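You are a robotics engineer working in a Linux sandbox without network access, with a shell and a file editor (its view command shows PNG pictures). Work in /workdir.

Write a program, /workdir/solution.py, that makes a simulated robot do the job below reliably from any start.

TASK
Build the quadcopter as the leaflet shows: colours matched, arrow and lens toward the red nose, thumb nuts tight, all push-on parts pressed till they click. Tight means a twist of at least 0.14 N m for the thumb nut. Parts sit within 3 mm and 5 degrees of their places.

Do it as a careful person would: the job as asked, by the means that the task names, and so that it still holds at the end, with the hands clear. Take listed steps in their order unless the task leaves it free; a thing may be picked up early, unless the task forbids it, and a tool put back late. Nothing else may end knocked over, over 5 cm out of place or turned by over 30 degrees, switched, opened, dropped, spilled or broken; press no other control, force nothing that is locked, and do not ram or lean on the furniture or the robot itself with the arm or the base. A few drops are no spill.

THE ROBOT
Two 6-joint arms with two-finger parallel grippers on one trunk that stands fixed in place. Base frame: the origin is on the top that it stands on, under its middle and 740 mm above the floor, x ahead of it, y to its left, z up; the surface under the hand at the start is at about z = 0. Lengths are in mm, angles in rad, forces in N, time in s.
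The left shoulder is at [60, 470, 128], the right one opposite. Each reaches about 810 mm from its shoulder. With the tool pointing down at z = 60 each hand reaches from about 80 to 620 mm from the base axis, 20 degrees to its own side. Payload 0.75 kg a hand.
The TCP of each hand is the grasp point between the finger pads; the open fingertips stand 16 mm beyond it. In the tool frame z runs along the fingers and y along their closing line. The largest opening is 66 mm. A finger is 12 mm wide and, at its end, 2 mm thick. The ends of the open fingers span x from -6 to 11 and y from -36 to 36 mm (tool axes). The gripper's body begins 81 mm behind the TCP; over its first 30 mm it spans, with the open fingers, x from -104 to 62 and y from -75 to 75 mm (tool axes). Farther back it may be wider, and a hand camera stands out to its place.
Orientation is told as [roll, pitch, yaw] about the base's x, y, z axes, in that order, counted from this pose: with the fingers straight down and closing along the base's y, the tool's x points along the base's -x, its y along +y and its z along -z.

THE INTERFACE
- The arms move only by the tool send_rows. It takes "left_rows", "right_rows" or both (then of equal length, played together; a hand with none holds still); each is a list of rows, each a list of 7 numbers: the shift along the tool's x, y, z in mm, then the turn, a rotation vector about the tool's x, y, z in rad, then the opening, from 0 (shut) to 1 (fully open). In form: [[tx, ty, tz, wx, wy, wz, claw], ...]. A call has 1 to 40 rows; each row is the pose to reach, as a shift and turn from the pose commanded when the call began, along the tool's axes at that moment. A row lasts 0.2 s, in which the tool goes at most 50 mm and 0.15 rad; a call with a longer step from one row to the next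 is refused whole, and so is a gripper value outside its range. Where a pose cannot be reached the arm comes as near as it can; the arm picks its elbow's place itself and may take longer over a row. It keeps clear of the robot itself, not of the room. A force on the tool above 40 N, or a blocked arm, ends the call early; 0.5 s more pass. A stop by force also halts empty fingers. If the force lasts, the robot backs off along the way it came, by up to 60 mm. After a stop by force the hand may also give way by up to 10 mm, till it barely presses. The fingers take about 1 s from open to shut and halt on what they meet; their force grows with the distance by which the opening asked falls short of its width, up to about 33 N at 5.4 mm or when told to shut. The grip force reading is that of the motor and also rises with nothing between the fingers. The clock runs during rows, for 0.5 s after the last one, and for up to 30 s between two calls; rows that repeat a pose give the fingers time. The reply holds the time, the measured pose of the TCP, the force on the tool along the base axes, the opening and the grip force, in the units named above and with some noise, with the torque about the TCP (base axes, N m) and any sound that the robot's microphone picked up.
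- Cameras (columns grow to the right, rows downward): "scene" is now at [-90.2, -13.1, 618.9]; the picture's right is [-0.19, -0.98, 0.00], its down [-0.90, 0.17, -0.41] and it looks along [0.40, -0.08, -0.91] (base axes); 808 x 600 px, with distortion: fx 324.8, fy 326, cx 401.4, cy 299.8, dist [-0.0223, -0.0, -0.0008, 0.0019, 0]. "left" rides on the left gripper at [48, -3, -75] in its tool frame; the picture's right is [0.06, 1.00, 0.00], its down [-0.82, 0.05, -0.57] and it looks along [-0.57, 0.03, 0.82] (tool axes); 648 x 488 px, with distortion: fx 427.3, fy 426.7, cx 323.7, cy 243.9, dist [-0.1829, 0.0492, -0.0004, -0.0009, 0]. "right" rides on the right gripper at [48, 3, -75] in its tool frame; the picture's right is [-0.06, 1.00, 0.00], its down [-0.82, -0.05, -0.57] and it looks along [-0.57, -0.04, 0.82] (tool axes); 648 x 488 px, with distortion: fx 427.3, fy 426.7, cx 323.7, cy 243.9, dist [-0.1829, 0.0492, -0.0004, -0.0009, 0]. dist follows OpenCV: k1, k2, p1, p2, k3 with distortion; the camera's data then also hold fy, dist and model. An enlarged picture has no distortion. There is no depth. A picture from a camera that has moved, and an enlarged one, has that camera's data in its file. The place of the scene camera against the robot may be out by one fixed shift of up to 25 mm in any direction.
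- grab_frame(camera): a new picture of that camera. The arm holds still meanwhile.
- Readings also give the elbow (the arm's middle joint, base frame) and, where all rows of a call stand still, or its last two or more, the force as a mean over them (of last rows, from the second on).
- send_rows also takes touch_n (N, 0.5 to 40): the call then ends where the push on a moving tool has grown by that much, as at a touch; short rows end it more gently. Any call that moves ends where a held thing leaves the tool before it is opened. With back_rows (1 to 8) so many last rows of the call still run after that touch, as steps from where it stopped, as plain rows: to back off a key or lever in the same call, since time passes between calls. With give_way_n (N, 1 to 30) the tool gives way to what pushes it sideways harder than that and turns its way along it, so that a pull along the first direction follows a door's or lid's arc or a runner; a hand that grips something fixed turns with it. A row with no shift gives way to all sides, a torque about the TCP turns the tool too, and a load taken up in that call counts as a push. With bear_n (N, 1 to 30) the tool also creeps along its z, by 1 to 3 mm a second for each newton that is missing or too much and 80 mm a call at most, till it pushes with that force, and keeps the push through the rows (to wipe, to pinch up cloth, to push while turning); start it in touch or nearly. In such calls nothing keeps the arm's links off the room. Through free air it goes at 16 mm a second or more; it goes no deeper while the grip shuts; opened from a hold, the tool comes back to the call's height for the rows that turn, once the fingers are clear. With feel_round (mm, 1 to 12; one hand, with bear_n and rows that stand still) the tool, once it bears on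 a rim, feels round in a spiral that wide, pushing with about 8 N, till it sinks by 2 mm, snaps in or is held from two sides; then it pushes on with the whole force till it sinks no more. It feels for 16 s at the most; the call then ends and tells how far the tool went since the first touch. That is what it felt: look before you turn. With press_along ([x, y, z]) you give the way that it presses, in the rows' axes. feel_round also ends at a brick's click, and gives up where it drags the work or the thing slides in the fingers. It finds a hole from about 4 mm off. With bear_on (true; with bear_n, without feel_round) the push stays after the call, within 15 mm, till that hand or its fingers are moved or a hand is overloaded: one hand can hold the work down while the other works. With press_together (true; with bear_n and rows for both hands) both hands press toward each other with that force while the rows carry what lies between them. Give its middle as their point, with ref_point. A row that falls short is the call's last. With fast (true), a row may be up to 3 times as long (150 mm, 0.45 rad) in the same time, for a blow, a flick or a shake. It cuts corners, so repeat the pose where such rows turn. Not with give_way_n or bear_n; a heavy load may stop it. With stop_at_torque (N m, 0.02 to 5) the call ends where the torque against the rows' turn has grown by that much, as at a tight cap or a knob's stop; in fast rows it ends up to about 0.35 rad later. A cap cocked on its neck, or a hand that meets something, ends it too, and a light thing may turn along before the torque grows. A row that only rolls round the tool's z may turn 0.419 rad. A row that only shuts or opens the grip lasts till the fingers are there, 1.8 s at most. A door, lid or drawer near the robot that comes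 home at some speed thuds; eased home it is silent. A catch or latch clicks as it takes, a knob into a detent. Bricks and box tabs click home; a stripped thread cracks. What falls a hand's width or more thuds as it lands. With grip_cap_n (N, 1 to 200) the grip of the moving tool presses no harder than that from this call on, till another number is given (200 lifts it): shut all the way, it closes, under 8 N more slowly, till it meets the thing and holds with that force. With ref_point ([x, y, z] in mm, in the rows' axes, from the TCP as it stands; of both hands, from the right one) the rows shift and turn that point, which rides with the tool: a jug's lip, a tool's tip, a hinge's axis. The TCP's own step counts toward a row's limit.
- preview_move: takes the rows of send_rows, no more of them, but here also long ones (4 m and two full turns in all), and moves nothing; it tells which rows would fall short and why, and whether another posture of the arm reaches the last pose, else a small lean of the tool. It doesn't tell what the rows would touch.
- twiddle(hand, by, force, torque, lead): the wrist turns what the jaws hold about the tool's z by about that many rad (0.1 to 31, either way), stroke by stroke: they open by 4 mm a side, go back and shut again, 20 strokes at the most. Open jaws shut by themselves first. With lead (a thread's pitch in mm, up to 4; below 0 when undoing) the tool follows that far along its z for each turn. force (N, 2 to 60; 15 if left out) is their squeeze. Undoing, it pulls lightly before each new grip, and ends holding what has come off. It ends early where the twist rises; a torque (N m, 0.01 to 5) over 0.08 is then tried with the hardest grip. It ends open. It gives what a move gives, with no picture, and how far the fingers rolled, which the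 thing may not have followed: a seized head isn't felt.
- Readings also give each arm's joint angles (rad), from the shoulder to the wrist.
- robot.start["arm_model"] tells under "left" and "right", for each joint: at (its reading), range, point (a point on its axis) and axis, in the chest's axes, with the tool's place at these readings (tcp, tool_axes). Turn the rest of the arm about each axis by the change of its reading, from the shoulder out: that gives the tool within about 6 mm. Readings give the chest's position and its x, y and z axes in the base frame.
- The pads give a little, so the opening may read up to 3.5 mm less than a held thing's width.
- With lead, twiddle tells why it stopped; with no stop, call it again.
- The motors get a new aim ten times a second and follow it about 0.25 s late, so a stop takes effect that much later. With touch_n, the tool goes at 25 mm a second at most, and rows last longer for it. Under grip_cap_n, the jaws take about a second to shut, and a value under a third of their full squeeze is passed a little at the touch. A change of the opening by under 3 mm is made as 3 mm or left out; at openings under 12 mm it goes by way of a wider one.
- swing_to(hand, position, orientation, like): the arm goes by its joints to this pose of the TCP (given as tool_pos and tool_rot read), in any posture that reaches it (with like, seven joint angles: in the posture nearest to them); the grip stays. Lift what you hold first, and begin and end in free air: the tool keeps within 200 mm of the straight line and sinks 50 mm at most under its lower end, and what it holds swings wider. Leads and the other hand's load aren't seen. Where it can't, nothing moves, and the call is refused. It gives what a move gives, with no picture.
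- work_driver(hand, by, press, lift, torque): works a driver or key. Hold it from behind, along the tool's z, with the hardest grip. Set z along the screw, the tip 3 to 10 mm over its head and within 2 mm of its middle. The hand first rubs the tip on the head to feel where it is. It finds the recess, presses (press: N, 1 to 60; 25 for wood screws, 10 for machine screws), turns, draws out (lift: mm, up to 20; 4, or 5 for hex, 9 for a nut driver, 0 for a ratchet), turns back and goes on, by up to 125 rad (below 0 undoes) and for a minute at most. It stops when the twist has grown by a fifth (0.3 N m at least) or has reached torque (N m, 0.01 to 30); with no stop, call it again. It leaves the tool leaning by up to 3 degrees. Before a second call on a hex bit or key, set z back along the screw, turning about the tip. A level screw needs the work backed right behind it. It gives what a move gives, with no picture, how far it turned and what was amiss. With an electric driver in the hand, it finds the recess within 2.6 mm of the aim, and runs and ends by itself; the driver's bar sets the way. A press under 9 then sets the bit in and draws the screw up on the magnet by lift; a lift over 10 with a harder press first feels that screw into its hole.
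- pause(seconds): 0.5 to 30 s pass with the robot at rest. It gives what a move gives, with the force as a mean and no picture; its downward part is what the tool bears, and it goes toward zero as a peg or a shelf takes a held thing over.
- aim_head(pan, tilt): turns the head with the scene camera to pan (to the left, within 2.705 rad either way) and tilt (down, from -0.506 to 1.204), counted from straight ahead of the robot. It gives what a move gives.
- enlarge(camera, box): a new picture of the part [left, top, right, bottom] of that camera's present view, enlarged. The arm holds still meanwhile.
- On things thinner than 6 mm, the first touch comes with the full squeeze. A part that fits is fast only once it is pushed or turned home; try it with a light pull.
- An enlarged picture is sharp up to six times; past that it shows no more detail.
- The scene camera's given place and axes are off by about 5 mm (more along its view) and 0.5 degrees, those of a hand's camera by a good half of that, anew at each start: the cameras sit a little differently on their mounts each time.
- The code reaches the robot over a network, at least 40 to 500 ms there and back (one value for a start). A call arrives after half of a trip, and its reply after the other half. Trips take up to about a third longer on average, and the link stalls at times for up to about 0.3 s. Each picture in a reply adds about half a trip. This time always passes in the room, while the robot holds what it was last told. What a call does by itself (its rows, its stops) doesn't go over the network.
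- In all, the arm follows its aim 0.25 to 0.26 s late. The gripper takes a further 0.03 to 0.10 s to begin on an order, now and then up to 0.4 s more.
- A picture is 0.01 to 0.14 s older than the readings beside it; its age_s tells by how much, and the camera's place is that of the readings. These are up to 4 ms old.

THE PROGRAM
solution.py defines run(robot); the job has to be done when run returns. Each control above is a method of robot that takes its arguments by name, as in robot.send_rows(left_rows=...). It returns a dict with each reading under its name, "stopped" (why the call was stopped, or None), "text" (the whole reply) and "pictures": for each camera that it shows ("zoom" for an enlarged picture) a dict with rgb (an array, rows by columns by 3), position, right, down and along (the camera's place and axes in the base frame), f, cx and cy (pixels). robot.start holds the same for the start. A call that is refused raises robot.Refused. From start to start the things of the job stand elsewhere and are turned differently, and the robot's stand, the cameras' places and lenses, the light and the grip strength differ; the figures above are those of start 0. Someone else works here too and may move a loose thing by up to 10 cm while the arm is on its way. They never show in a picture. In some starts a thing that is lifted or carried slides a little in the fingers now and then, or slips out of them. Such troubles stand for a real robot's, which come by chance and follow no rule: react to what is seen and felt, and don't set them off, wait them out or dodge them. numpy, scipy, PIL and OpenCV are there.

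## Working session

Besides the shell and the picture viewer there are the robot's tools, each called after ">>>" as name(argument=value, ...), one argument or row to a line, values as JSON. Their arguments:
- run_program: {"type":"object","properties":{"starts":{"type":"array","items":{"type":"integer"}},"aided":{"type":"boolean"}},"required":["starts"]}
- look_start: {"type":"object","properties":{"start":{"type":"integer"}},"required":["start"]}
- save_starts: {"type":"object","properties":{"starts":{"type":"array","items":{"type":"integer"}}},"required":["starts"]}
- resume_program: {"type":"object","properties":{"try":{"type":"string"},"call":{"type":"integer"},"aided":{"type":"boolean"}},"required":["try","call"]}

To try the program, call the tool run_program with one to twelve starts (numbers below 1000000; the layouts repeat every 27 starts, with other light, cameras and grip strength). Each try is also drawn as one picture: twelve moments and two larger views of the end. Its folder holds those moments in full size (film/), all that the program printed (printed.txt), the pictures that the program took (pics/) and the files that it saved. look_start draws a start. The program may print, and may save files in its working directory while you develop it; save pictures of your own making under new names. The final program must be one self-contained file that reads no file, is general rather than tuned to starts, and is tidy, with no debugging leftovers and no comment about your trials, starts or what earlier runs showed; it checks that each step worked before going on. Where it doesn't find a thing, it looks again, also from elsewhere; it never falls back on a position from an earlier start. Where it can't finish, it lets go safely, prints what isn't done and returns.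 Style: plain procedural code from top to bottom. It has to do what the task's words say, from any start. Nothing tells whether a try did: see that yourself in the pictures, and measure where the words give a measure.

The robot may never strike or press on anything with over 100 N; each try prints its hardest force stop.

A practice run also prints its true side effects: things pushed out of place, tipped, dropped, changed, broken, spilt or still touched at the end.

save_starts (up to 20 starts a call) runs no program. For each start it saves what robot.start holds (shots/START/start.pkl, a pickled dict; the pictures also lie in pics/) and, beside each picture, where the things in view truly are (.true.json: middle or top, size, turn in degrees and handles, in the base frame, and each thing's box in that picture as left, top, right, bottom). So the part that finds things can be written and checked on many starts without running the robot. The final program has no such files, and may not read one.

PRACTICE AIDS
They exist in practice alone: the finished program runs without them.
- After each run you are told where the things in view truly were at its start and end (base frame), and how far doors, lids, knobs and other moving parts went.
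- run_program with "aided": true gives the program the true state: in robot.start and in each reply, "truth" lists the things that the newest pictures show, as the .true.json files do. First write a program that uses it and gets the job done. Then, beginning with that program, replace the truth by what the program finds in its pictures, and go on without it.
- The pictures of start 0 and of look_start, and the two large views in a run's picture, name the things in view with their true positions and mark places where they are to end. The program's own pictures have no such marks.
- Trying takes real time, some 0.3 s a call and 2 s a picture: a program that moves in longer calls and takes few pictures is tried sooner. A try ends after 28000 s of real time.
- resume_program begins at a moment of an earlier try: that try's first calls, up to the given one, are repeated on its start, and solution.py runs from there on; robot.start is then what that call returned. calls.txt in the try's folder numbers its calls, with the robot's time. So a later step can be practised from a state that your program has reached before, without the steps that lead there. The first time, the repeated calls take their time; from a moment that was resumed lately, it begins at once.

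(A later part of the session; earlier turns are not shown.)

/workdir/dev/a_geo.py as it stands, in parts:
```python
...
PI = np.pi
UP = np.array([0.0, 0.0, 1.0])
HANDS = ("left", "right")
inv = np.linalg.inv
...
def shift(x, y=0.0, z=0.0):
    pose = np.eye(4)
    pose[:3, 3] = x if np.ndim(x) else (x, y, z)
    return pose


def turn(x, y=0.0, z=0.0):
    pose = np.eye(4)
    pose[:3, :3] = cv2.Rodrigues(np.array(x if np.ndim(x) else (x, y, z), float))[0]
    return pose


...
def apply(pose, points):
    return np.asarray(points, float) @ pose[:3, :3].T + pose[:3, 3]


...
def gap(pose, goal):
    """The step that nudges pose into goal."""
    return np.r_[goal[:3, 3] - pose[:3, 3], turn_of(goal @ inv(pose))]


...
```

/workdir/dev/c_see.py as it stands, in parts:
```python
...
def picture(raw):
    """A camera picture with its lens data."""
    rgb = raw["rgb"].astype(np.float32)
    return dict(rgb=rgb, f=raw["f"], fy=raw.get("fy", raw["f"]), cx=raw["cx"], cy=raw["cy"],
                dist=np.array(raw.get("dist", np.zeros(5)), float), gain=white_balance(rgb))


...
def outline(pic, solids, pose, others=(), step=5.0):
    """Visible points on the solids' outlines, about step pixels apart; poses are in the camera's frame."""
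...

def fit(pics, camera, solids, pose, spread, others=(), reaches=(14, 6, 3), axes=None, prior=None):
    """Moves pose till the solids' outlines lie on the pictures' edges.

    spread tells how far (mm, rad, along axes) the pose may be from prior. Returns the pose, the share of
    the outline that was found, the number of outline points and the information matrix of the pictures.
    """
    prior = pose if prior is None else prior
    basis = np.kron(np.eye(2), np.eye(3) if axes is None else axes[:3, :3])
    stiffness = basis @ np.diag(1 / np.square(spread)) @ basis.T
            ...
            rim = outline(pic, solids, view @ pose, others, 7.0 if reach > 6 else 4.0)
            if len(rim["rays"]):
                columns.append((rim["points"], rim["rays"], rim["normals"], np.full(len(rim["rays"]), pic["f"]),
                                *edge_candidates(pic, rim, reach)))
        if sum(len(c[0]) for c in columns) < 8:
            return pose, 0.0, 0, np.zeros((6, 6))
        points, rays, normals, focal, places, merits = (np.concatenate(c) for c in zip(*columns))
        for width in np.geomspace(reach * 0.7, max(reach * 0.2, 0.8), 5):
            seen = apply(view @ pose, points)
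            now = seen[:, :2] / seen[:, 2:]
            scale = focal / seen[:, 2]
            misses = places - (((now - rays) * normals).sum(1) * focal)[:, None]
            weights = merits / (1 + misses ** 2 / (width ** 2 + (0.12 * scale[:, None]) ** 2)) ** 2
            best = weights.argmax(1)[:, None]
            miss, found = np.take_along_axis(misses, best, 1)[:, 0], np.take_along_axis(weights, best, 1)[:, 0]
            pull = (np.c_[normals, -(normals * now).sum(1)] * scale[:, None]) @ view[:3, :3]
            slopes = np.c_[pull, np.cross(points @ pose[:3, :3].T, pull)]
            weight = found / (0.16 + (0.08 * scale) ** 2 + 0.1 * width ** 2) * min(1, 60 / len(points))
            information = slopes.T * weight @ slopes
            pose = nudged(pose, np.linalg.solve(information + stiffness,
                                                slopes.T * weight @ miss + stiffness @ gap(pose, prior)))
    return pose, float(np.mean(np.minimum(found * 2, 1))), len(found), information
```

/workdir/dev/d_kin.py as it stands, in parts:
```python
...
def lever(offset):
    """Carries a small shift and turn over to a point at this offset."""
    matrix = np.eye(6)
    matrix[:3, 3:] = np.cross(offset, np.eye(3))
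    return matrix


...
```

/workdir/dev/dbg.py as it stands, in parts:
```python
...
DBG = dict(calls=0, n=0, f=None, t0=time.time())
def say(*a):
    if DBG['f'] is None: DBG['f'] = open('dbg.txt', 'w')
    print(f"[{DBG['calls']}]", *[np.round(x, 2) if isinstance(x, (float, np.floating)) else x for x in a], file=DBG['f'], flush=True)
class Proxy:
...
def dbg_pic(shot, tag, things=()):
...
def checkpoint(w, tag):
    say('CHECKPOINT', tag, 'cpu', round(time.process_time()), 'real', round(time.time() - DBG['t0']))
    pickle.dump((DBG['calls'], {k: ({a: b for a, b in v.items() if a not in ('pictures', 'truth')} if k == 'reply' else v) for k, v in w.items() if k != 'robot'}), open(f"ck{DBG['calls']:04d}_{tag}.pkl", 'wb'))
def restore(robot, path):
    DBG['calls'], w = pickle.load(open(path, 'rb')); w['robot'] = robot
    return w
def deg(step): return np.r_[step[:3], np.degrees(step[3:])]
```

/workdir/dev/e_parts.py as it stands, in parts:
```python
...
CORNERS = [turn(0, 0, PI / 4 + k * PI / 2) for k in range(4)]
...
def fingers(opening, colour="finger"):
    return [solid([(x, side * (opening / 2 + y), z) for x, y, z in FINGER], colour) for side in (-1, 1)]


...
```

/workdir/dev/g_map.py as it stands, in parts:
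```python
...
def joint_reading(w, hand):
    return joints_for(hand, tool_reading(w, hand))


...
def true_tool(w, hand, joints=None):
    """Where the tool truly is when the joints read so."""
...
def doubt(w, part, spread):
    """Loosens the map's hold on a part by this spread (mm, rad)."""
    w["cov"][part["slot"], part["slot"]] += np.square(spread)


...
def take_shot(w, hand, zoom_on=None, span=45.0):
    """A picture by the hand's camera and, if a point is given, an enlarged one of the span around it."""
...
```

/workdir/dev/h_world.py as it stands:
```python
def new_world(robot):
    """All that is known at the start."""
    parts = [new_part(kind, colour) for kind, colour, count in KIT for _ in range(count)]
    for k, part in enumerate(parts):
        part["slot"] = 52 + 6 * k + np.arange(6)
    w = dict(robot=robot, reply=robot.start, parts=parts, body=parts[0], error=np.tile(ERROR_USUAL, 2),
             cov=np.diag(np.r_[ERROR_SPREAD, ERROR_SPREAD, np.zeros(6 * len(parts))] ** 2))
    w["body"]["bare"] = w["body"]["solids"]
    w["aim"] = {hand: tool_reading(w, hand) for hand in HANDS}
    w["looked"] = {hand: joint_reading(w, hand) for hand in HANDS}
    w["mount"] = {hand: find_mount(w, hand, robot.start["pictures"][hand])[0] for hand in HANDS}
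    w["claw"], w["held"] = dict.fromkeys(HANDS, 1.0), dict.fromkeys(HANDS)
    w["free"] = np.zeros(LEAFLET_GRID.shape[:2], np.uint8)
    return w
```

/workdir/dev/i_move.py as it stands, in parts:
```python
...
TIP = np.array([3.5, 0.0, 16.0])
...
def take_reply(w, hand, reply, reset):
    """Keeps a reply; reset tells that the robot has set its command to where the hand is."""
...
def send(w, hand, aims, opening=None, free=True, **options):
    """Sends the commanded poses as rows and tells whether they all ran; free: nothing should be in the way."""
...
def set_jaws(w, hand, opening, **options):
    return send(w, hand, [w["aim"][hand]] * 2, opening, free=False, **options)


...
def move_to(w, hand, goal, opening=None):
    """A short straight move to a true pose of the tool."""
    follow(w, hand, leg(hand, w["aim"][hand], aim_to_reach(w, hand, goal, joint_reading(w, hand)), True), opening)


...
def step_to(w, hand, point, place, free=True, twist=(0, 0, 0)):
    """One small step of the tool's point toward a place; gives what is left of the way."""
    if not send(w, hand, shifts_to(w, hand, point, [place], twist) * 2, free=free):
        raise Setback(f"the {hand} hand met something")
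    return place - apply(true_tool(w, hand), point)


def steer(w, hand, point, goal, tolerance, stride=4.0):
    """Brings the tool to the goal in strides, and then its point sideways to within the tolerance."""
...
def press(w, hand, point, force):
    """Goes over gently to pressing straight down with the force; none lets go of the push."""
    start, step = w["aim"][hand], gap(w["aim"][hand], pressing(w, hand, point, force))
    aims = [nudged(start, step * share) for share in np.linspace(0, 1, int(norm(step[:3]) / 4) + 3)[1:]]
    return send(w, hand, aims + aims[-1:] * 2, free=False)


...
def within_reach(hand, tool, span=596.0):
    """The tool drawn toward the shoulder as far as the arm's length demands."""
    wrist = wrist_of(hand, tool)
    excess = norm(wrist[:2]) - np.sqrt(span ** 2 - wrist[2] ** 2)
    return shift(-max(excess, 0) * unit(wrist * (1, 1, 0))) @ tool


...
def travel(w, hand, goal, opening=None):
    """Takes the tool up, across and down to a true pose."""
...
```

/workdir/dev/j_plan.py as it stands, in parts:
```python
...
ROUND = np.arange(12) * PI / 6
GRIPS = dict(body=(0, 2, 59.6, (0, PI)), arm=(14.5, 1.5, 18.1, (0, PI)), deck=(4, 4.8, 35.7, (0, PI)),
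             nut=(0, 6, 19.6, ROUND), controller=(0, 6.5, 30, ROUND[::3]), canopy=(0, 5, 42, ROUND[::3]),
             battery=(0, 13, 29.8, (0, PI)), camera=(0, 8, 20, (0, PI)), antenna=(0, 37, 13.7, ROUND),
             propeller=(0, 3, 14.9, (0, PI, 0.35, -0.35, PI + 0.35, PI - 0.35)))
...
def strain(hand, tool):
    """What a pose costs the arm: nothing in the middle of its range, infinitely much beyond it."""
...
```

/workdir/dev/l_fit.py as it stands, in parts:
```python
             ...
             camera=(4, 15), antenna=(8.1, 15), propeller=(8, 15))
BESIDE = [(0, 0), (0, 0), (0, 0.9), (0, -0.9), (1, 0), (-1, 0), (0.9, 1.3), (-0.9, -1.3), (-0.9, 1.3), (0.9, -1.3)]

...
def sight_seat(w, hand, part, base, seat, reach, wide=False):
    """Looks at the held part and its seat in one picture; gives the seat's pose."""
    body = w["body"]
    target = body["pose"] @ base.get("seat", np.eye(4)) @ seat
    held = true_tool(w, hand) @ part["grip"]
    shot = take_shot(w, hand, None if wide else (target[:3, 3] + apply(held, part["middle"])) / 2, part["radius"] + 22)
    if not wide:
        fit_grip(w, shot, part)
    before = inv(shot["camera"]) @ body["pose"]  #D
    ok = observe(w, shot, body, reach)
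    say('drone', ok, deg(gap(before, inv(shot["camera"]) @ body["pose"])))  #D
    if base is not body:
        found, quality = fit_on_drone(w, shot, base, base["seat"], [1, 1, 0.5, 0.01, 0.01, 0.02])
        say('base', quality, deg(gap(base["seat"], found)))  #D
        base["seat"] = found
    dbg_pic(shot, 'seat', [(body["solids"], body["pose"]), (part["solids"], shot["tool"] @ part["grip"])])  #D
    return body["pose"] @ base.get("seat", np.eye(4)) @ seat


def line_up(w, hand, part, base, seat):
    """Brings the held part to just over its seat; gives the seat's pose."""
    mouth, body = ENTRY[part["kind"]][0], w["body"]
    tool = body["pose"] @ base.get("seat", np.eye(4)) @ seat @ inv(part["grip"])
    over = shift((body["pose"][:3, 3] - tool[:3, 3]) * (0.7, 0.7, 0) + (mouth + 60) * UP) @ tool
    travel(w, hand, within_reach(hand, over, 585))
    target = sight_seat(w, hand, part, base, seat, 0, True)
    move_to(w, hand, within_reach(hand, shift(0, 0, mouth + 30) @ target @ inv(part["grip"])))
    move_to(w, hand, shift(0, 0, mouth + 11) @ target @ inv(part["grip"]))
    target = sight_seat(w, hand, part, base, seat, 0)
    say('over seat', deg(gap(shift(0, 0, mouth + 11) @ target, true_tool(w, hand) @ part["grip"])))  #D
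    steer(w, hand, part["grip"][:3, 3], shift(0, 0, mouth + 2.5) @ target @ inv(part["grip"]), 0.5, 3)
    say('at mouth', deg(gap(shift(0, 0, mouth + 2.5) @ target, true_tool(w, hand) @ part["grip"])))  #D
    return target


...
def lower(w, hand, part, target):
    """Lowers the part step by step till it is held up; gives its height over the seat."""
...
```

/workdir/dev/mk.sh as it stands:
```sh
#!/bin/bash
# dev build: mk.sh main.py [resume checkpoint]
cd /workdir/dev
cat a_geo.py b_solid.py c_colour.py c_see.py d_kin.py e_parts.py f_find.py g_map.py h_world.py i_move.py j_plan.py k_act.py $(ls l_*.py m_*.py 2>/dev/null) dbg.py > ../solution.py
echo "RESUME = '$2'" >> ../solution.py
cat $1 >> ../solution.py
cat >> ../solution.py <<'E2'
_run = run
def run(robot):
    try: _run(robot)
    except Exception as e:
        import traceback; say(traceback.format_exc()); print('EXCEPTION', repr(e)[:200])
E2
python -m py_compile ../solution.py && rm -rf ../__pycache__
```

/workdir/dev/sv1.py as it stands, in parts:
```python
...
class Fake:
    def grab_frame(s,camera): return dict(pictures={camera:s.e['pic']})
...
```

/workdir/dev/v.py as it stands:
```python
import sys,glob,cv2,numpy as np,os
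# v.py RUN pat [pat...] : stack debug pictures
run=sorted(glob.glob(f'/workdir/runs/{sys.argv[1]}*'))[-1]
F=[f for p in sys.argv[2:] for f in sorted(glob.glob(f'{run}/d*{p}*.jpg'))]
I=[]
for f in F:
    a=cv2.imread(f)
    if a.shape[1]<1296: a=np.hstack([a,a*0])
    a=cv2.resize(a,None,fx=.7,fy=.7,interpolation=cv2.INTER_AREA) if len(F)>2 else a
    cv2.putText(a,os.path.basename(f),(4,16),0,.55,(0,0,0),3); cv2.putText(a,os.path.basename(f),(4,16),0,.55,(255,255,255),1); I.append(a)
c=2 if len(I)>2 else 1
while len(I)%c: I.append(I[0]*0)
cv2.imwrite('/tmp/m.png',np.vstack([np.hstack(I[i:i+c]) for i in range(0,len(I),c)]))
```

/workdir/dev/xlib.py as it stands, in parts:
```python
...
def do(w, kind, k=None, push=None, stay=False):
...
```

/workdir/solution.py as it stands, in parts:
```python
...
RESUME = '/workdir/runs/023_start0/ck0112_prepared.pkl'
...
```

```bash
cd /workdir/runs/025_start0; sed -n '/^\[300\]/,/^\[380\]/p' dbg.txt | grep -v observe | cut -c1-100; cd /workdir/dev; python v.py 025 0338 0404 0408 0432
```

```text
[300] at mouth [ 0.23 -0.49  0.86  0.14 -0.18 -0.19]
[300] CHECKPOINT mouth cpu 4 real 132
[301]    lower 22.46 [-0.04 -1.78 24.15 -0.27 -0.26 -0.03]
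[302]    lower 20.76 [ 0.   -1.82 22.06 -0.39 -0.21 -0.1 ]
[303]    lower 19.06 [-0.31 -1.82 20.57 -0.39 -0.21 -0.1 ]
[304]    lower 17.36 [-0.3  -1.93 20.09 -0.43 -0.25 -0.11]
[305]    lower 15.66 [-0.4  -1.97 20.02 -0.56 -0.29 -0.11]
[306]    lower 13.96 [-0.4  -1.97 19.92 -0.56 -0.29 -0.11]
[306] attempt 0 height 19.92
[309] grip orange arm q 0.7 478 change [-0.02  0.    0.04  0.03  0.02 -0.03]
[309] drone True [-0.06  0.3   0.26  0.14 -0.13 -0.06]
[313]    lower 20.09 [-0.29  0.12 19.57 -0.6  -0.09 -0.01]
[314]    lower 18.39 [-0.28 -0.04 18.24 -0.81 -0.21  0.04]
[315]    lower 16.69 [-0.   -0.09 16.68 -1.09 -0.17  0.13]
[316]    lower 14.99 [-0.   -0.39 15.57 -1.38 -0.29  0.12]
[317]    lower 13.29 [-0.12 -0.38 14.24 -1.58 -0.4  -0.01]
[318]    lower 11.59 [ 0.06 -0.62 13.77 -1.74 -0.4  -0.02]
[319]    lower 9.89 [ 0.04 -0.62 11.47 -1.74 -0.4  -0.03]
[320]    lower 8.19 [ 0.01 -0.48  9.53 -1.62 -0.35 -0.03]
[321]    lower 6.49 [-0.1  -0.62  8.57 -1.75 -0.39 -0.04]
[322]    lower 4.79 [ 0.19 -0.92  7.57 -1.75 -0.39 -0.04]
[323]    lower 3.09 [ 0.17 -1.01  5.27 -1.75 -0.39 -0.05]
[324]    lower 1.39 [-0.02 -0.89  3.97 -1.75 -0.39  0.06]
[325]    lower -0.31 [ 0.27 -0.89  3.27 -1.75 -0.39  0.06]
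[326]    lower -2.01 [ 0.3  -1.11  3.2  -1.83 -0.47  0.11]
[326] attempt 1 height 3.2
[331]    lower 4.2 [ 0.26 -0.72  4.16 -0.05 -0.08  0.13]
[332]    lower 2.5 [ 0.45 -1.61  3.91 -0.33 -0.12  0.12]
[333]    lower 0.8 [ 0.53 -1.75  2.94 -0.49 -0.12  0.17]
[334]    lower -0.9 [ 0.57 -2.04  2.86 -0.54 -0.16  0.29]
[335]    lower -2.6 [ 0.82 -2.17  2.73 -0.78 -0.24  0.51]
[335] attempt 2 height 2.73
[338] grip orange arm q 0.63 474 change [ 0.09 -0.06 -0.31  0.01  0.37 -0.1 ]
[338] drone True [ 0.78 -1.07 -0.99  0.15  0.34 -0.66]
[342]    lower 4.05 [-0.39 -0.13  4.17 -0.08  0.02 -0.21]
[343]    lower 2.35 [-0.31 -0.62  3.53 -0.36 -0.02 -0.22]
[344]    lower 0.65 [-0.29 -0.71  3.05 -0.41 -0.06 -0.11]
[345]    lower -1.05 [-0.2  -0.95  3.07 -0.57 -0.06 -0.12]
[346]    lower -2.75 [-0.01 -1.4   2.7  -0.69 -0.1  -0.18]
[346] attempt 3 height 2.7
[351]    lower 4.01 [-0.06 -0.93  4.79  0.08 -0.15 -0.09]
[352]    lower 2.31 [ 0.   -1.12  3.54 -0.25 -0.15 -0.1 ]
[353]    lower 0.61 [ 0.01 -1.41  3.42 -0.57 -0.23 -0.06]
[354]    lower -1.09 [ 0.21 -1.75  3.34 -0.74 -0.23 -0.01]
[355]    lower -2.79 [ 0.4  -2.01  3.09 -0.94 -0.28 -0.01]
[355] attempt 4 height 3.09
[358] grip orange arm q 0.7 431 change [ 0.02  0.02 -0.06  0.02  0.14  0.02]
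[358] drone True [ 0.4  -0.23 -0.19  0.11 -0.28  0.28]
[363]    lower 4.0 [-0.06 -0.29  3.72 -0.23 -0.05  0.04]
[364]    lower 2.3 [-0.09 -0.33  3.13 -0.35 -0.01  0.03]
[365]    lower 0.6 [-0.09 -0.46  2.97 -0.47 -0.05  0.03]
[366]    lower -1.1 [-0.05 -0.77  2.99 -0.64 -0.06  0.25]
[367]    lower -2.8 [ 0.32 -1.19  2.97 -0.8  -0.23  0.42]
[367] attempt 5 height 2.97
[374]    lower 2.77 [-0.    0.37  2.64  0.   -0.22  0.15]
[375]    lower 1.07 [-0.26  0.31  1.23 -0.24 -0.39  0.25]
[376]    lower -0.63 [-0.21  0.13 -0.13 -0.53 -0.34  0.24]
[377]    lower -2.33 [-0.11  0.09 -0.11 -0.93 -0.51  0.17]
[378]    lower -4.03 [-0.11 -0.05 -0.08 -1.1  -0.51  0.22]
[378] attempt 6 height -0.08
[379] pressed 3 [-1.65 -0.39 -0.02 -1.26 -0.59  0.21] [2.2, -6.3, 10.8]
[380] released [-1.73 -0.27  0.08 -1.26 -0.6   0.33]
```

View /tmp/m.png

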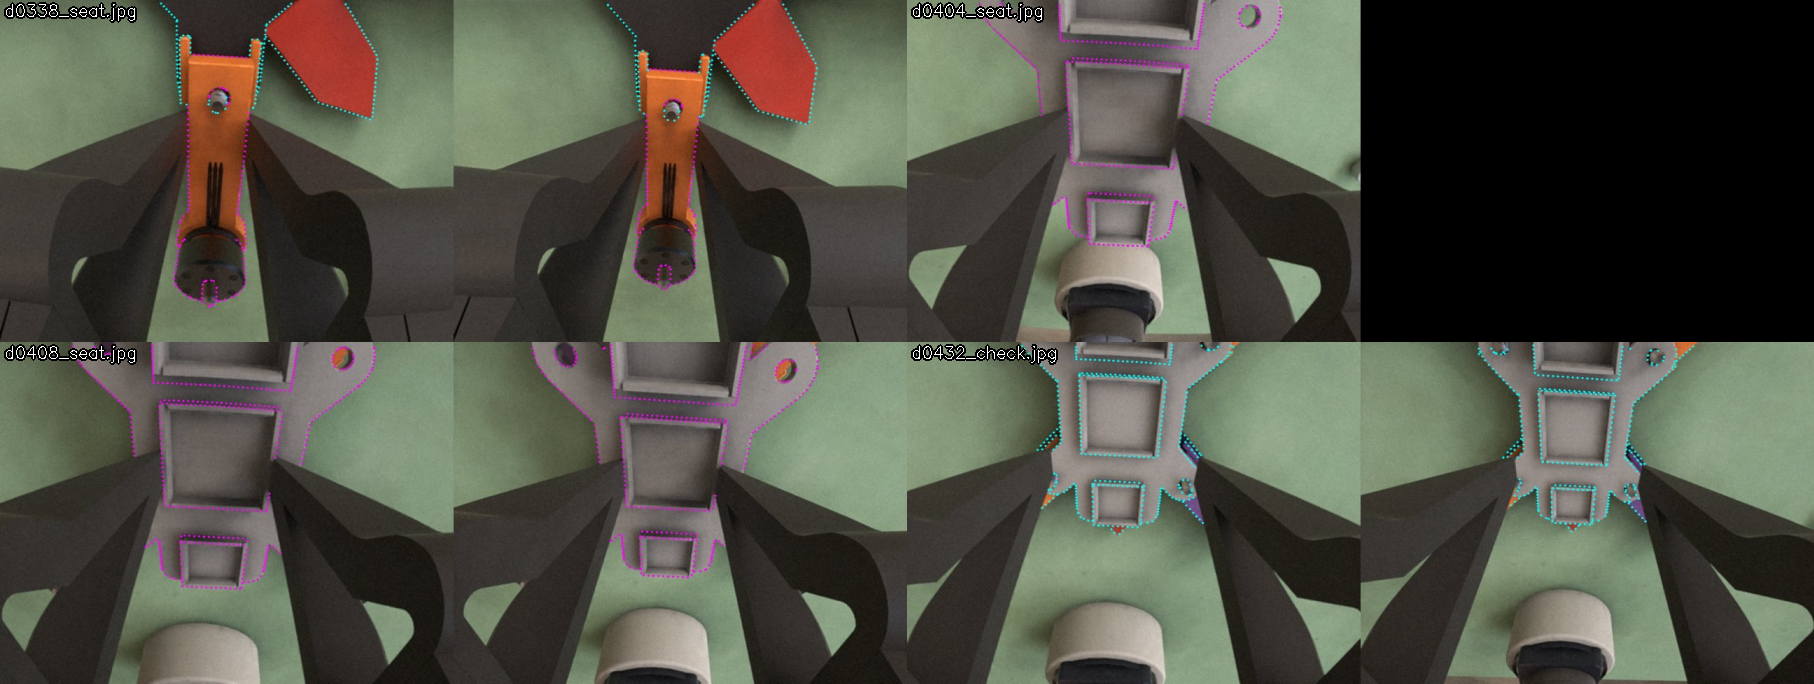

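```bash
cd /workdir/dev; cat > x10b.py <<'E'
def run(robot):
    robot = Proxy(robot); w = restore(robot, RESUME); body = w['body']
    h = [h for h in HANDS if w['held'][h] is not None][0]; part = w['held'][h]
    seat = CORNERS[part['corner']] @ shift(48, 0, 8); mouth = 20.8
    def off(): return deg(gap(np.eye(4), inv(target) @ true_tool(w, h) @ part['grip']))
    target = body['pose'] @ seat
    P = part['grip'][:3, 3]
    for z in (22, 20.5, 19, 17, 15, 13, 11): steer(w, h, P, target @ shift(0, 0, z) @ inv(part['grip']), 0.6, 3)
    say('start', off())
    n = 0
    for method in ['feel', 'side', 'yaw', 'roll', 'mix'] * 3:
        for tries in range(3):
            n += 1; side = 1 if n % 2 else -1
            steer(w, h, P, target @ shift(0, 0, 7) @ inv(part['grip']), 1.5, 3)
            doubt(w, body, [1.5, 1.5, 0, 0, 0, .03])
            target = sight_seat(w, h, part, body, seat, 0)
            steer(w, h, P, target @ shift(0, side * 1.0, 5.5) @ inv(part['grip']), 0.5, 3)
            for z in (3.5, 1.5, 0): step_to(w, h, P, apply(target, (0, side * 1.0, z)), free=False)
            if off()[2] > 2: break
            say('  not blocked', side, off())
        else: continue
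        a = off(); aim = w['aim'][h]; pivot = apply(aim, P)
        def about(R): return shift(pivot) @ turn(target[:3, :3] @ R) @ shift(-pivot) @ aim
        T = np.linspace(0, 4 * PI, 25)[1:]
        if method == 'feel':
            r = robot.send_rows(**{h + '_rows': [[0, 0, 0, 0, 0, 0, 0.]] * 3}, bear_n=4, feel_round=3); take_reply(w, h, r, True)
        if method == 'side': send(w, h, [shift(target[:3, 1] * 7 * np.sin(t)) @ aim for t in T], free=False)
        if method == 'yaw': send(w, h, [about(np.array([0, 0, .06 * np.sin(t)])) for t in T], free=False)
        if method == 'roll': send(w, h, [about(np.array([.07 * np.sin(t), 0, 0])) for t in T], free=False)
        if method == 'mix': send(w, h, [shift(target[:3, 1] * 5 * np.sin(t / 2)) @ about(np.array([0, 0, .04 * np.sin(3 * t)])) for t in T], free=False)
        b = off(); step_to(w, h, P, apply(target, (0, 0, -1.5)), free=False)
        say('RESULT', method, side, a, b, off()[2])
E
cat xlib.py x10b.py > x10.py; ./mk.sh x10.py /workdir/runs/025_start0/ck0300_mouth.pkl
```

```text
(no output)
```

>>> resume_program(
  try="025_start0",
  call=300,
)

```text
start 0: the program ran to its end; ended at 824 s after 248 calls; force stops 0; side effects: qc body is still touched; qc arm1 is still touched; picture: runs/026_start0/film.png
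truly, at the start (base frame, mm): drone body middle [252.0, -108.0, 15.0], turned -107.0 degrees; motor arm middle [131.0, 43.0, 19.0], turned 54.0 degrees; motor arm middle [169.0, 251.0, 19.0], turned 90.0 degrees; motor arm middle [221.0, 121.0, 19.0], turned 78.0 degrees; motor arm middle [259.0, 291.0, 19.0], turned 104.0 degrees; top deck middle [370.0, 213.0, 7.0], turned -177.0 degrees; flight controller middle [220.0, -245.0, 7.0], turned -118.0 degrees; canopy middle [383.0, -108.0, 12.0], turned -154.0 degrees; battery pack middle [219.0, -314.0, 13.0], turned -58.0 degrees; drone camera middle [157.0, -335.0, 11.0], turned 19.0 degrees; antenna middle [221.0, 6.0, 8.0], turned -30.0 degrees; propeller middle [274.0, -598.0, 9.0], turned 107.0 degrees; propeller middle [237.0, -451.0, 9.0], turned 145.0 degrees; propeller middle [331.0, -520.0, 9.0], turned -78.0 degrees; propeller middle [383.0, -410.0, 9.0], turned -158.0 degrees; thumb nut middle [315.0, -226.0, 7.0], turned 107.0 degrees
truly, at the end (base frame, mm): drone body middle [193.0, 0.0, 15.0], turned -95.0 degrees; motor arm middle [158.0, 60.0, 25.0], turned 129.0 degrees; motor arm middle [271.0, 51.0, 22.0], turned 40.0 degrees; motor arm middle [262.0, -63.0, 22.0], turned -49.0 degrees; motor arm middle [148.0, -54.0, 22.0], turned -139.0 degrees; top deck middle [370.0, 213.0, 7.0], turned -177.0 degrees; flight controller middle [220.0, -245.0, 7.0], turned -118.0 degrees; canopy middle [383.0, -108.0, 12.0], turned -154.0 degrees; battery pack middle [219.0, -314.0, 13.0], turned -58.0 degrees; drone camera middle [157.0, -335.0, 11.0], turned 19.0 degrees; antenna middle [353.0, -301.0, 23.0], turned 91.0 degrees; propeller middle [274.0, -598.0, 9.0], turned 107.0 degrees; propeller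 middle [237.0, -451.0, 9.0], turned 145.0 degrees; propeller middle [331.0, -520.0, 9.0], turned -78.0 degrees; propeller middle [383.0, -410.0, 9.0], turned -158.0 degrees; thumb nut middle [315.0, -226.0, 7.0], turned 107.0 degrees
```

```bash
cd /workdir/runs/026_start0; grep -v "observe\|grip or" dbg.txt | cut -c1-220
```

```text
[318] start [-0.64  0.24 11.27  0.03  0.02  0.22]
[322] drone True [ 0.04 -0.15 -0.51  0.25 -0.33  0.13]
[330] send_rows TEXT None ['the left tool went since the first touch: [-1.4, 8.9, -3.8]']
[331] RESULT feel 1 [-1.66  2.03  2.79  0.16  0.48 -0.19] [ 5.91 -2.99 -1.03  0.4  -0.09 -1.7 ] -1.01
[339] drone False [ 0.  0.  0. -0. -0. -0.]
[345]   not blocked -1 [-0.42 -0.76  0.15  0.78  0.67 -0.48]
[350] drone True [-0.46 -0.89 -0.68  0.12 -0.54  0.61]
[361] RESULT side 1 [-0.71  1.54  3.27  0.91  0.88 -0.39] [-1.01  1.7   3.38  1.15  1.26 -0.87] 3.37
[365] drone True [-0.06  0.06  0.03  0.11 -0.04 -0.01]
[375] RESULT yaw -1 [-1.21 -0.4   3.3   0.55  1.21  0.4 ] [-0.92 -0.16  3.3   1.01  1.32  0.09] 3.35
[379] drone True [-0.42 -0.42 -0.47  0.11 -0.09  0.01]
[387] RESULT roll 1 [-0.79  1.32  3.31  0.76  0.88 -0.1 ] [-1.14  1.6   3.25  0.36  1.23 -0.15] 3.31
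[391] drone True [ 0.64  0.45  0.27  0.08 -0.12  0.12]
[399] RESULT mix -1 [-0.21 -0.78  3.41  0.38  0.8   0.06] [-1.14 -0.2   3.52  0.9   1.25 -0.42] 3.58
[403] drone True [-0.61 -0.66 -0.59  0.08 -0.1   0.1 ]
[409] send_rows TEXT stopped in row 3 (left hand): it sank and bears again, or is held from two sides; the commanded pose is now the measured one ['the left tool went since the first touch: [-0.5, 3.8, -3.6]', 'stopped i
[410] RESULT feel 1 [-1.03  1.71  3.47  0.54  0.88  0.1 ] [ 2.19 -0.3   0.02  0.83  0.35 -0.32] -0.05
[415] drone True [-0.    1.1   0.74  0.06 -0.32  0.45]
[422] RESULT side -1 [-0.23 -0.78  3.68  0.51  1.31 -0.  ] [-0.87 -0.61  3.86  0.81  1.93 -0.44] 3.97
[426] drone True [ 0.08 -0.27 -0.36  0.05 -0.31  0.44]
[433] RESULT yaw 1 [-0.98  1.32  3.26  0.37  0.27 -0.25] [-1.26  1.04  3.19  0.49  0.37 -0.66] 3.07
[437] drone True [ 0.38 -0.19 -0.25  0.07 -0.36  0.49]
[448] RESULT roll -1 [ 0.11 -1.82  3.47  0.76  1.05 -0.08] [-1.6  -0.82  3.37  0.2   0.7  -0.1 ] 3.44
[453] drone True [-1.24 -0.17 -0.28  0.06 -0.11  0.12]
[459] RESULT mix 1 [-0.95  0.95  3.3   0.52  0.81  0.36] [-1.5   1.1   3.36  0.76  1.38 -0.36] 3.41
[463] drone True [ 0.36  0.65  0.33  0.06 -0.19  0.23]
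[470] send_rows TEXT stopped in row 3 (left hand): it sank and bears again, or is held from two sides; the commanded pose is now the measured one ['the left tool went since the first touch: [-0.3, 1.7, -3.7]', 'stopped i
[471] RESULT feel -1 [-0.47 -0.32  3.36  0.53  0.95 -0.05] [ 1.03 -0.86 -0.04  0.94  1.29 -0.49] -0.07
[476] drone True [-0.57  0.24  0.16  0.06 -0.06  0.06]
[481]   not blocked 1 [0.34 1.37 1.92 0.71 1.35 0.16]
[485] drone True [ 0.15  0.35 -0.36 -0.02 -0.04  0.05]
[490]   not blocked -1 [-0.58 -0.29  1.03  0.17  0.33 -0.12]
[495] drone True [-0.18 -0.18 -0.03  0.08 -0.14  0.13]
[507] RESULT side 1 [-0.16  1.1   2.76  0.46  1.22 -0.03] [-0.89  1.51  2.88  0.92  1.97 -0.44] 3.0
[512] drone True [ 1.16  0.7   0.47  0.05 -0.19  0.28]
[521] RESULT yaw -1 [-1.59 -0.13  3.19  0.24  0.49  0.75] [-2.17 -0.13  3.33  0.21  0.92 -0.46] 3.24
[525] drone True [ 1.   -0.52 -0.36  0.04 -0.72  1.12]
[533] RESULT roll 1 [0.04 1.37 3.32 0.9  1.1  0.02] [ 0.17  0.59  3.12  0.51  1.03 -0.29] 3.3
[537] drone True [ 0.48  0.71  0.32  0.05  0.06 -0.08]
[548] RESULT mix -1 [-0.87 -0.67  3.01  0.19  0.44  0.07] [-1.66 -0.53  3.38  0.13  0.96 -0.27] 3.41
```

```bash
cd /workdir/dev; cat > /tmp/a.py <<'E'
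exec(open('/workdir/dev/off.py').read())
import glob
for f in sorted(glob.glob('/workdir/runs/02[35]_start0/ck*mouth.pkl')):
    n,w=pickle.load(open(f,'rb'))
    for h in HANDS:
        p=w['held'][h]
        if p is not None and p['kind']=='arm':
            G=inv(p['grip']); print(f[14:],p['colour'],apply(G,[(-0.78,0,15.75),(9.25,0,15.75)]).ravel(), G[:3,0])
E
PYTHONPATH=. python /tmp/a.py; ls /workdir/runs/026_start0/pics | tail -5;  ls /workdir/runs/026_start0/film
```

```text
580_zoom.png
591_left.json
591_left.png
592_zoom.json
592_zoom.png
00_187s.png
01_223s.png
02_248s.png
03_292s.png
04_325s.png
05_381s.png
06_426s.png
07_499s.png
08_555s.png
09_655s.png
10_727s.png
11_824s.pngTraceback (most recent call last):
  File "/tmp/a.py", line 1, in <module>
    exec(open('/workdir/dev/off.py').read())
    ~~~~^^^^^^^^^^^^^^^^^^^^^^^^^^^^^^^^^^^^
  File "<string>", line 2, in <module>
  File "<string>", line 6, in <module>
ModuleNotFoundError: No module named 'cv2'
```

```bash
cd /workdir/dev; sed -i '1i import sys; sys.path.insert(0,"/workdir/dev")' off.py; python /tmp/a.py; python - <<'E'
import cv2,numpy as np
a=cv2.imread('/workdir/runs/026_start0/pics/592_zoom.png'); print(a.shape)
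b=cv2.imread('/workdir/runs/026_start0/film.png'); print(b.shape)
cv2.imwrite('/tmp/m.png',cv2.resize(a[40:260,200:450],None,fx=4,fy=4,interpolation=cv2.INTER_CUBIC))
E
```

```text
023_start0/ck0142_mouth.pkl purple [10.63  0.    1.48 20.66  0.1   1.57] [1.   0.01 0.01]
023_start0/ck0182_mouth.pkl orange [19.61 -0.09 -0.03  9.58 -0.09  0.1 ] [-1.   -0.    0.01]
023_start0/ck0228_mouth.pkl purple [10.97  0.15  2.01 20.99 -0.01  2.08] [ 1.   -0.02  0.01]
023_start0/ck0274_mouth.pkl orange [18.49 -0.16  1.44  8.46 -0.14  1.57] [-1.    0.    0.01]
025_start0/ck0143_mouth.pkl purple [10.37 -0.05  1.08 20.4   0.04  1.06] [ 1.    0.01 -0.  ]
025_start0/ck0196_mouth.pkl orange [18.3  -0.06  1.9   8.27 -0.12  2.08] [-1.   -0.01  0.02]
025_start0/ck0246_mouth.pkl purple [11.18  0.11  0.79 21.21  0.16  0.84] [1.   0.01 0.  ]
025_start0/ck0300_mouth.pkl orange [17.47 -0.12  0.77  7.44 -0.16  0.88] [-1.   -0.    0.01]
(488, 648, 3)
(1000, 1280, 3)
```

View /tmp/m.png

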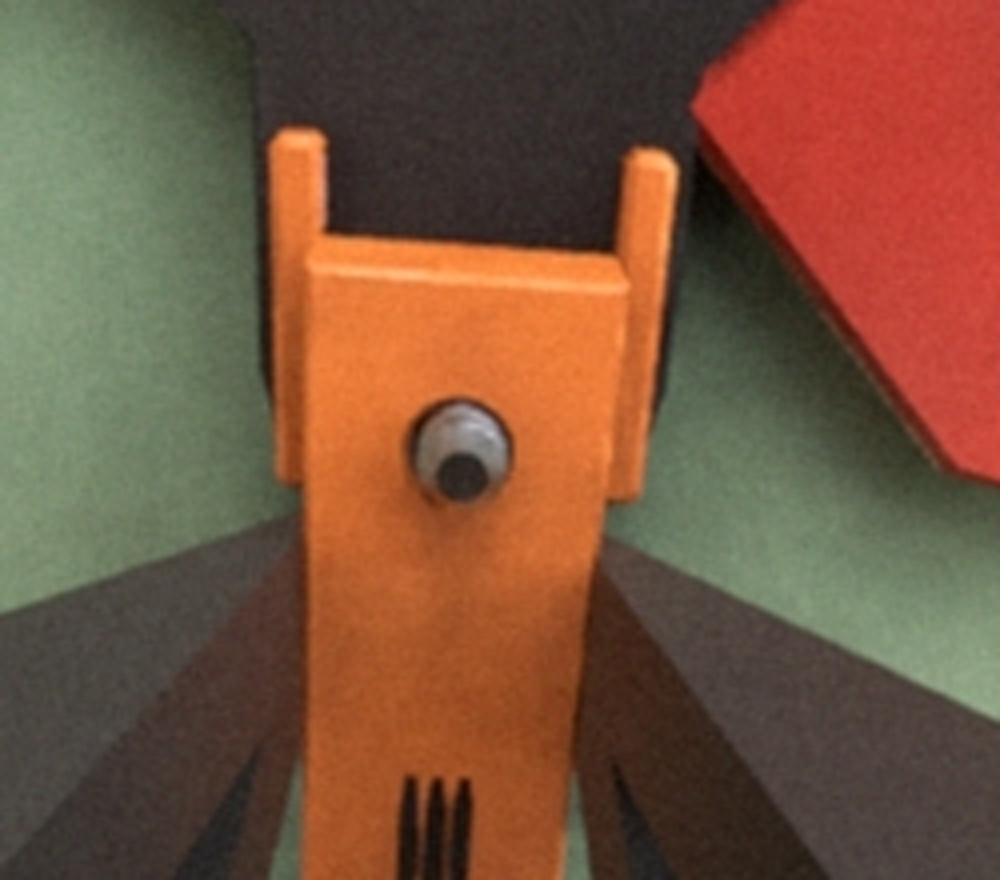

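```bash
cd /workdir/dev; python - <<'E'
s=open('j_plan.py').read(); s=s.replace('arm=(14.5, 1.5,','arm=(17.8, 1.5,'); open('j_plan.py','w').write(s)
s=open('c_see.py').read()
s=s.replace('''def fit(pics,''','''def edge_slopes(view, pose, points, normals, focal):
    """The outline points' rays, their pixels per mm, and how a nudge of the pose moves them across their edges."""
    seen = apply(view @ pose, points)
    rays, scale = seen[:, :2] / seen[:, 2:], focal / seen[:, 2]
    pull = (np.c_[normals, -(normals * rays).sum(1)] * scale[:, None]) @ view[:3, :3]
    return rays, scale, np.c_[pull, np.cross(points @ pose[:3, :3].T, pull)]


def fit(pics,''')
s=s.replace('''            seen = apply(view @ pose, points)
            now = seen[:, :2] / seen[:, 2:]
            scale = focal / seen[:, 2]
''','''            now, scale, slopes = edge_slopes(view, pose, points, normals, focal)
''').replace('''            pull = (np.c_[normals, -(normals * now).sum(1)] * scale[:, None]) @ view[:3, :3]
            slopes = np.c_[pull, np.cross(points @ pose[:3, :3].T, pull)]
''','')
open('c_see.py','w').write(s)
s=open('h_world.py').read()
s=s.replace('''    w["claw"],''','''    w["lens"] = {hand: picture(robot.start["pictures"][hand]) for hand in HANDS}
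    w["claw"],''')
open('h_world.py','w').write(s)
s=open('dbg.py').read()
s=s.replace("if k != 'robot'}), open","if k not in ('robot', 'lens')}), open")
s=s.replace("w['robot'] = robot\n","w['robot'] = robot\n    w['lens'] = {h: picture(robot.r.grab_frame(camera=h)['pictures'][h]) for h in HANDS}; DBG['calls'] += 2\n")
open('dbg.py','w').write(s)
s=open('l_fit.py').read()
s=s.replace('''def line_up(''','''def vantage(w, hand, part, tool, target):
    """A pose above and near this one from which the camera sees enough of the drone past the held part."""
    body, pic, choices = w["body"], w["lens"][hand], []
    rise = max(DRONE_HEIGHT + 14 - (tool @ part["grip"])[2, 3], 30)
    for x, y in np.mgrid[-70:71:35, -70:71:35].reshape(2, -1).T:
        pose = within_reach(hand, shift(x, y, rise) @ tool, 585)
        view = inv(pose @ w["mount"][hand])
        hiding = [(fingers(GRIPS[part["kind"]][2]), view @ pose), (part["solids"], view @ pose @ part["grip"])]
        rim = outline(pic, body["solids"], view @ body["pose"], hiding, 12)
        slopes = edge_slopes(view, body["pose"], rim["points"], rim["normals"], pic["f"])[2]
        cov = inv(slopes.T @ slopes + np.diag(1 / np.square([5, 5, 5, 0.01, 0.01, 0.1])))
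        across = lever(target[:3, 3] - body["pose"][:3, 3])[:2]
        blur = np.sqrt(np.trace(across @ cov @ across.T))
        choices.append((blur + 0.002 * np.hypot(x, y) + 0.3 * strain(hand, pose), blur, x, y, pose))
    say('vantage', min(choices, key=lambda choice: choice[0])[:4], choices[12][:2])  #D
    return min(choices, key=lambda choice: choice[0])[-1]


def line_up(''')
s=s.replace('''    tool = body["pose"] @ base.get("seat", np.eye(4)) @ seat @ inv(part["grip"])
    over = shift((body["pose"][:3, 3] - tool[:3, 3]) * (0.7, 0.7, 0) + (mouth + 60) * UP) @ tool
    travel(w, hand, within_reach(hand, over, 585))
    target = sight_seat(w, hand, part, base, seat, 0, True)
    move_to(w, hand, within_reach(hand, shift(0, 0, mouth + 30) @ target @ inv(part["grip"])))
''','''    target = body["pose"] @ base.get("seat", np.eye(4)) @ seat
    over = vantage(w, hand, part, target @ inv(part["grip"]), target)
    travel(w, hand, over)
    target = sight_seat(w, hand, part, base, seat, 0, True)
    tool = target @ inv(part["grip"])
    move_to(w, hand, within_reach(hand, shift(0, 0, over[2, 3] - tool[2, 3]) @ tool))
''')
s=s.replace('BESIDE = ','DRONE_HEIGHT = 68.0\nBESIDE = ')
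open('l_fit.py','w').write(s)
E
cat > x11b.py <<'E'
def roll(w, h, angle, **o):
    n = int(np.ceil(abs(angle) / 0.41)); a = w['aim'][h]
    return send(w, h, [a @ turn(0, 0, angle * k / n) for k in range(1, n + 1)] + [a @ turn(0, 0, angle)] * 2, free=False, **o)
def run(robot):
    robot = Proxy(robot); w = restore(robot, RESUME); body = w['body']
    h, target, seat = do(w, 'nut', 0, stay=True); part = w['held'][h]
    def off(): return deg(gap(target, true_tool(w, h) @ part['grip']))[:5]
    def rep(t): say(t, off(), 'j6', joint_reading(w, h)[5], 'F', w['reply'][h + '_wrist_force'], 'T', w['reply'][h + '_ft_torque'], w['reply'][h + '_opening'])
    say('lowered', lower(w, h, part, target)); rep('low'); checkpoint(w, 'nutlow')
    for k in range(4):
        for _ in range(4):
            room = 2.9 - joint_reading(w, h)[5]
            if room < 0.2: break
            roll(w, h, min(room, 1.5), stop_at_torque=0.1); rep('rolled')
        shot = take_shot(w, h, target[:3, 3], 40); dbg_pic(shot, 'nut', [(body['solids'], body['pose'])])
        press(w, h, TIP, 0)
        set_jaws(w, h, 27); rep('open')
        roll(w, h, -2.9 - joint_reading(w, h)[5]); rep('back')
        set_jaws(w, h, 0); rep('shut'); press(w, h, TIP, 3); rep('press')
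E
cat xlib.py x11b.py > x11.py; ./mk.sh x11.py /workdir/runs/025_start0/ck0432_done.pkl
```

```text
(no output)
```

>>> resume_program(
  try="025_start0",
  call=432,
)

```text
start 0: the program ran to its end; ended at 752 s after 78 calls; force stops 0; side effects: qc nut4 is still touched; picture: runs/027_start0/film.png
truly, at the start (base frame, mm): drone body middle [252.0, -108.0, 15.0], turned -107.0 degrees; motor arm middle [131.0, 43.0, 19.0], turned 54.0 degrees; motor arm middle [169.0, 251.0, 19.0], turned 90.0 degrees; motor arm middle [221.0, 121.0, 19.0], turned 78.0 degrees; motor arm middle [259.0, 291.0, 19.0], turned 104.0 degrees; top deck middle [370.0, 213.0, 7.0], turned -177.0 degrees; flight controller middle [220.0, -245.0, 7.0], turned -118.0 degrees; canopy middle [383.0, -108.0, 12.0], turned -154.0 degrees; battery pack middle [219.0, -314.0, 13.0], turned -58.0 degrees; drone camera middle [157.0, -335.0, 11.0], turned 19.0 degrees; antenna middle [221.0, 6.0, 8.0], turned -30.0 degrees; propeller middle [274.0, -598.0, 9.0], turned 107.0 degrees; propeller middle [237.0, -451.0, 9.0], turned 145.0 degrees; propeller middle [331.0, -520.0, 9.0], turned -78.0 degrees; propeller middle [383.0, -410.0, 9.0], turned -158.0 degrees; thumb nut middle [315.0, -226.0, 7.0], turned 107.0 degrees
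truly, at the end (base frame, mm): drone body middle [191.0, -1.0, 15.0], turned -96.0 degrees; motor arm middle [156.0, 59.0, 22.0], turned 131.0 degrees; motor arm middle [271.0, 48.0, 22.0], turned 40.0 degrees; motor arm middle [260.0, -66.0, 22.0], turned -49.0 degrees; motor arm middle [145.0, -55.0, 22.0], turned -139.0 degrees; top deck middle [225.0, -5.0, 24.0], turned -96.0 degrees; flight controller middle [220.0, -245.0, 7.0], turned -118.0 degrees; battery pack middle [219.0, -314.0, 13.0], turned -58.0 degrees; drone camera middle [157.0, -335.0, 11.0], turned 19.0 degrees; propeller middle [274.0, -598.0, 9.0], turned 107.0 degrees; propeller middle [237.0, -451.0, 9.0], turned 145.0 degrees; propeller middle [331.0, -520.0, 9.0], turned -78.0 degrees; thumb nut middle [272.0, -263.0, 7.0], turned 161.0 degrees; thumb nut middle [85.0, -322.0, 7.0], turned -5.0 degrees; thumb nut middle [171.0, -33.0, 29.0], turned 124.0 degrees; quadcopter leaflet middle [551.0, -71.0, 133.0], turned -91.0 degrees
```

```bash
cd /workdir/runs/027_start0; grep -v "observe" dbg.txt | cut -c1-200
```

```text
[434] ===== nut 0.0 right lean 0.0
[439] look1 nut True [ 0.93  0.39 -0.09 -0.05  0.91 -1.17]
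[443] look2 nut True [ 0.23 -0.02 -0.08 -0.02 -0.29  0.37] tool off [-1.04  0.39  0.84  0.29  0.19 -0.4 ]
[444] at grip, miss [0.22 0.09 0.48] [ 0.31  0.03  0.46  0.12  0.32 -0.4 ]
[445] closed 18.2 33.3 width 19.6
[448] grip nut q 0.6 311 change [ 0.11  0.15 -0.08  0.03  0.03  0.  ]
[448] off nominal [-1.61  0.15 -1.37  0.03 -0.13  0.  ] opening 18.2
[448] vantage (np.float64(0.056353330643363786), np.float64(0.056353330643363786), np.int64(0), np.int64(0)) (np.float64(0.056353330643363786), np.float64(0.056353330643363786))
[451] drone True [-0.09  1.52 -0.02  0.05  0.32  0.08]
[455] grip nut q 0.64 208 change [-0.04  0.    0.2   0.02  0.66 -0.02]
[455] drone True [ 0.3   0.15 -0.27 -0.08  0.18  0.13]
[455] over seat [-1.43 -0.15 -1.25  0.89 -0.09 -0.25]
[459] at mouth [0.12 0.22 0.15 0.21 0.06 0.14]
[459] CHECKPOINT mouth cpu 1 real 107
[460]    lower 8.75 [-0.04 -0.07  8.64  0.28 -0.03  0.14]
[461]    lower 7.05 [ 0.06 -0.03  6.43  0.44 -0.03  0.15]
[462]    lower 5.35 [ 0.06 -0.03  5.94  0.44 -0.03  0.15]
[463]    lower 3.65 [-0.14  0.04  3.34  0.44 -0.03  0.15]
[464]    lower 1.95 [-0.1   0.17  3.23  0.52 -0.12  0.15]
[465]    lower 0.25 [-0.16  0.28  3.23  0.56  0.01  0.15]
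[466]    lower -1.45 [-0.11  0.45  3.21  0.76 -0.12  0.15]
[466] lowered 3.21
[466] low [-0.11  0.45  3.21  0.76 -0.12] j6 -2.6 F [0.4, 0.3, 16.4] T [-0.41, 0.11, 0.03] 18.2
[466] CHECKPOINT nutlow cpu 1 real 114
[467] rolled [ 0.08  0.91  3.18 -0.01 -0.58] j6 -1.11 F [-2.0, -6.3, 12.6] T [-0.37, 0.04, 0.1] 18.2
[468] rolled [ 0.1   1.43  2.98 -0.76 -1.11] j6 0.4 F [-3.4, -10.8, 14.3] T [-0.29, 0.06, 0.05] 18.2
[469] rolled [ 0.14  1.72  3.    1.03 -0.14] j6 1.9 F [-1.9, -4.0, 12.2] T [-0.27, 0.18, -0.01] 18.2
[470] rolled [ 0.1   1.84  3.09  1.21 -0.55] j6 2.9 F [-0.8, -0.3, 10.7] T [-0.34, 0.09, 0.03] 18.2
[474] open [ 0.2   1.94  3.19  1.2  -0.56] j6 2.9 F [1.0, 4.2, 0.6] T [-0.25, 0.04, 0.05] 27.2
[475] back [-1.15  2.3   3.35  1.09 -0.74] j6 -2.9 F [-0.6, -2.0, -1.7] T [0.24, -0.12, 0.03] 27.2
[476] shut [-0.75  2.22  3.35  1.13 -0.78] j6 -2.9 F [1.5, 3.0, 0.4] T [-0.32, 0.01, 0.02] 18.2
[477] press [-0.9   2.35  3.25  1.2  -0.68] j6 -2.9 F [1.5, 4.1, 11.1] T [-0.33, 0.09, -0.03] 18.2
[478] rolled [-0.64  2.13  2.63  0.56 -0.82] j6 -1.4 F [-1.5, -7.2, 8.7] T [0.05, -0.05, 0.07] 18.2
[479] rolled [-1.22  2.72  2.35 -0.   -0.89] j6 0.1 F [-1.0, -6.0, 10.6] T [-0.38, 0.14, 0.05] 18.2
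[480] rolled [-0.91  3.25  1.97  0.53 -0.34] j6 1.6 F [-2.6, -4.7, 8.2] T [-0.03, -0.07, 0.01] 18.2
[481] rolled [-1.03  1.96  2.3   0.93 -0.75] j6 2.9 F [-0.2, -0.3, 7.2] T [-0.18, 0.07, 0.02] 18.2
[485] open [-0.93  2.38  2.29  0.98 -0.78] j6 2.9 F [1.4, 3.4, 0.5] T [-0.24, 0.03, 0.01] 27.2
[486] back [-2.39  2.55  1.95  0.96 -1.  ] j6 -2.9 F [1.8, 7.6, -0.1] T [-0.28, 0.0, 0.01] 27.2
[487] shut [-2.    2.15  1.95  0.96 -1.  ] j6 -2.9 F [-1.0, -1.3, 0.0] T [0.33, -0.06, 0.0] 18.5
[488] press [-2.    2.35  1.85  0.96 -1.  ] j6 -2.9 F [-0.6, -0.5, 11.8] T [-0.33, 0.09, 0.0] 18.5
[489] rolled [-1.7   2.26  1.02  0.61 -1.12] j6 -1.4 F [1.1, -0.3, 13.3] T [-0.37, 0.0, 0.1] 18.2
[490] rolled [-2.38  2.49  0.67  0.28 -1.35] j6 0.11 F [-1.5, -7.2, 11.8] T [-0.19, 0.11, 0.05] 18.2
[491] rolled [-2.63  3.35  0.47  0.41 -0.44] j6 1.6 F [-1.4, -1.0, 7.5] T [-0.19, -0.01, 0.05] 18.2
[492] rolled [-2.49  1.99  0.41  0.72 -0.93] j6 2.91 F [-0.2, -0.8, 7.1] T [-0.12, 0.18, 0.02] 18.2
[496] open [-2.42  2.1   0.51  0.74 -0.88] j6 2.91 F [0.4, 0.0, -0.2] T [-0.23, -0.01, 0.04] 26.9
[497] back [-4.82  2.47  0.56  0.8  -1.03] j6 -2.89 F [-1.6, -3.0, -1.3] T [0.22, -0.14, 0.04] 26.9
[498] shut [-3.24  2.17  0.57  0.81 -1.02] j6 -2.9 F [0.9, 2.7, 1.8] T [-0.26, 0.02, 0.02] 18.5
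[499] press [-3.47  2.33  0.35  0.97 -1.  ] j6 -2.9 F [1.3, 4.1, 12.9] T [-0.37, 0.09, -0.02] 18.5
[500] rolled [-2.61  1.95 -0.07  0.48 -1.4 ] j6 -1.4 F [0.0, -4.6, 12.3] T [-0.32, 0.17, 0.05] 18.2
[501] rolled [-4.02  2.46 -0.83  0.11 -1.43] j6 0.1 F [-0.2, -1.7, 13.7] T [-0.42, 0.01, 0.06] 18.2
[502] rolled [-4.1   3.07 -1.01  0.29 -0.18] j6 1.6 F [-2.8, -7.1, 6.5] T [0.08, -0.13, 0.09] 18.2
[503] rolled [-3.76  2.48 -1.    0.73 -0.92] j6 2.9 F [0.7, 1.9, 7.5] T [-0.1, 0.17, -0.01] 18.2
[507] open [-3.56  2.92 -1.02  0.83 -0.97] j6 2.9 F [0.3, 4.1, 0.0] T [-0.27, -0.03, 0.04] 27.2
[508] back [-5.1   2.88 -0.85  0.85 -1.06] j6 -2.89 F [-0.8, -2.9, -1.9] T [0.26, 0.04, -0.06] 27.2
[509] shut [-4.32  2.76 -0.74  0.81 -1.02] j6 -2.9 F [1.5, 2.8, 2.5] T [-0.34, 0.03, 0.01] 18.5
[510] press [-4.42  2.76 -0.84  0.81 -1.02] j6 -2.9 F [0.5, -0.1, 10.4] T [-0.16, 0.02, 0.0] 18.5
```

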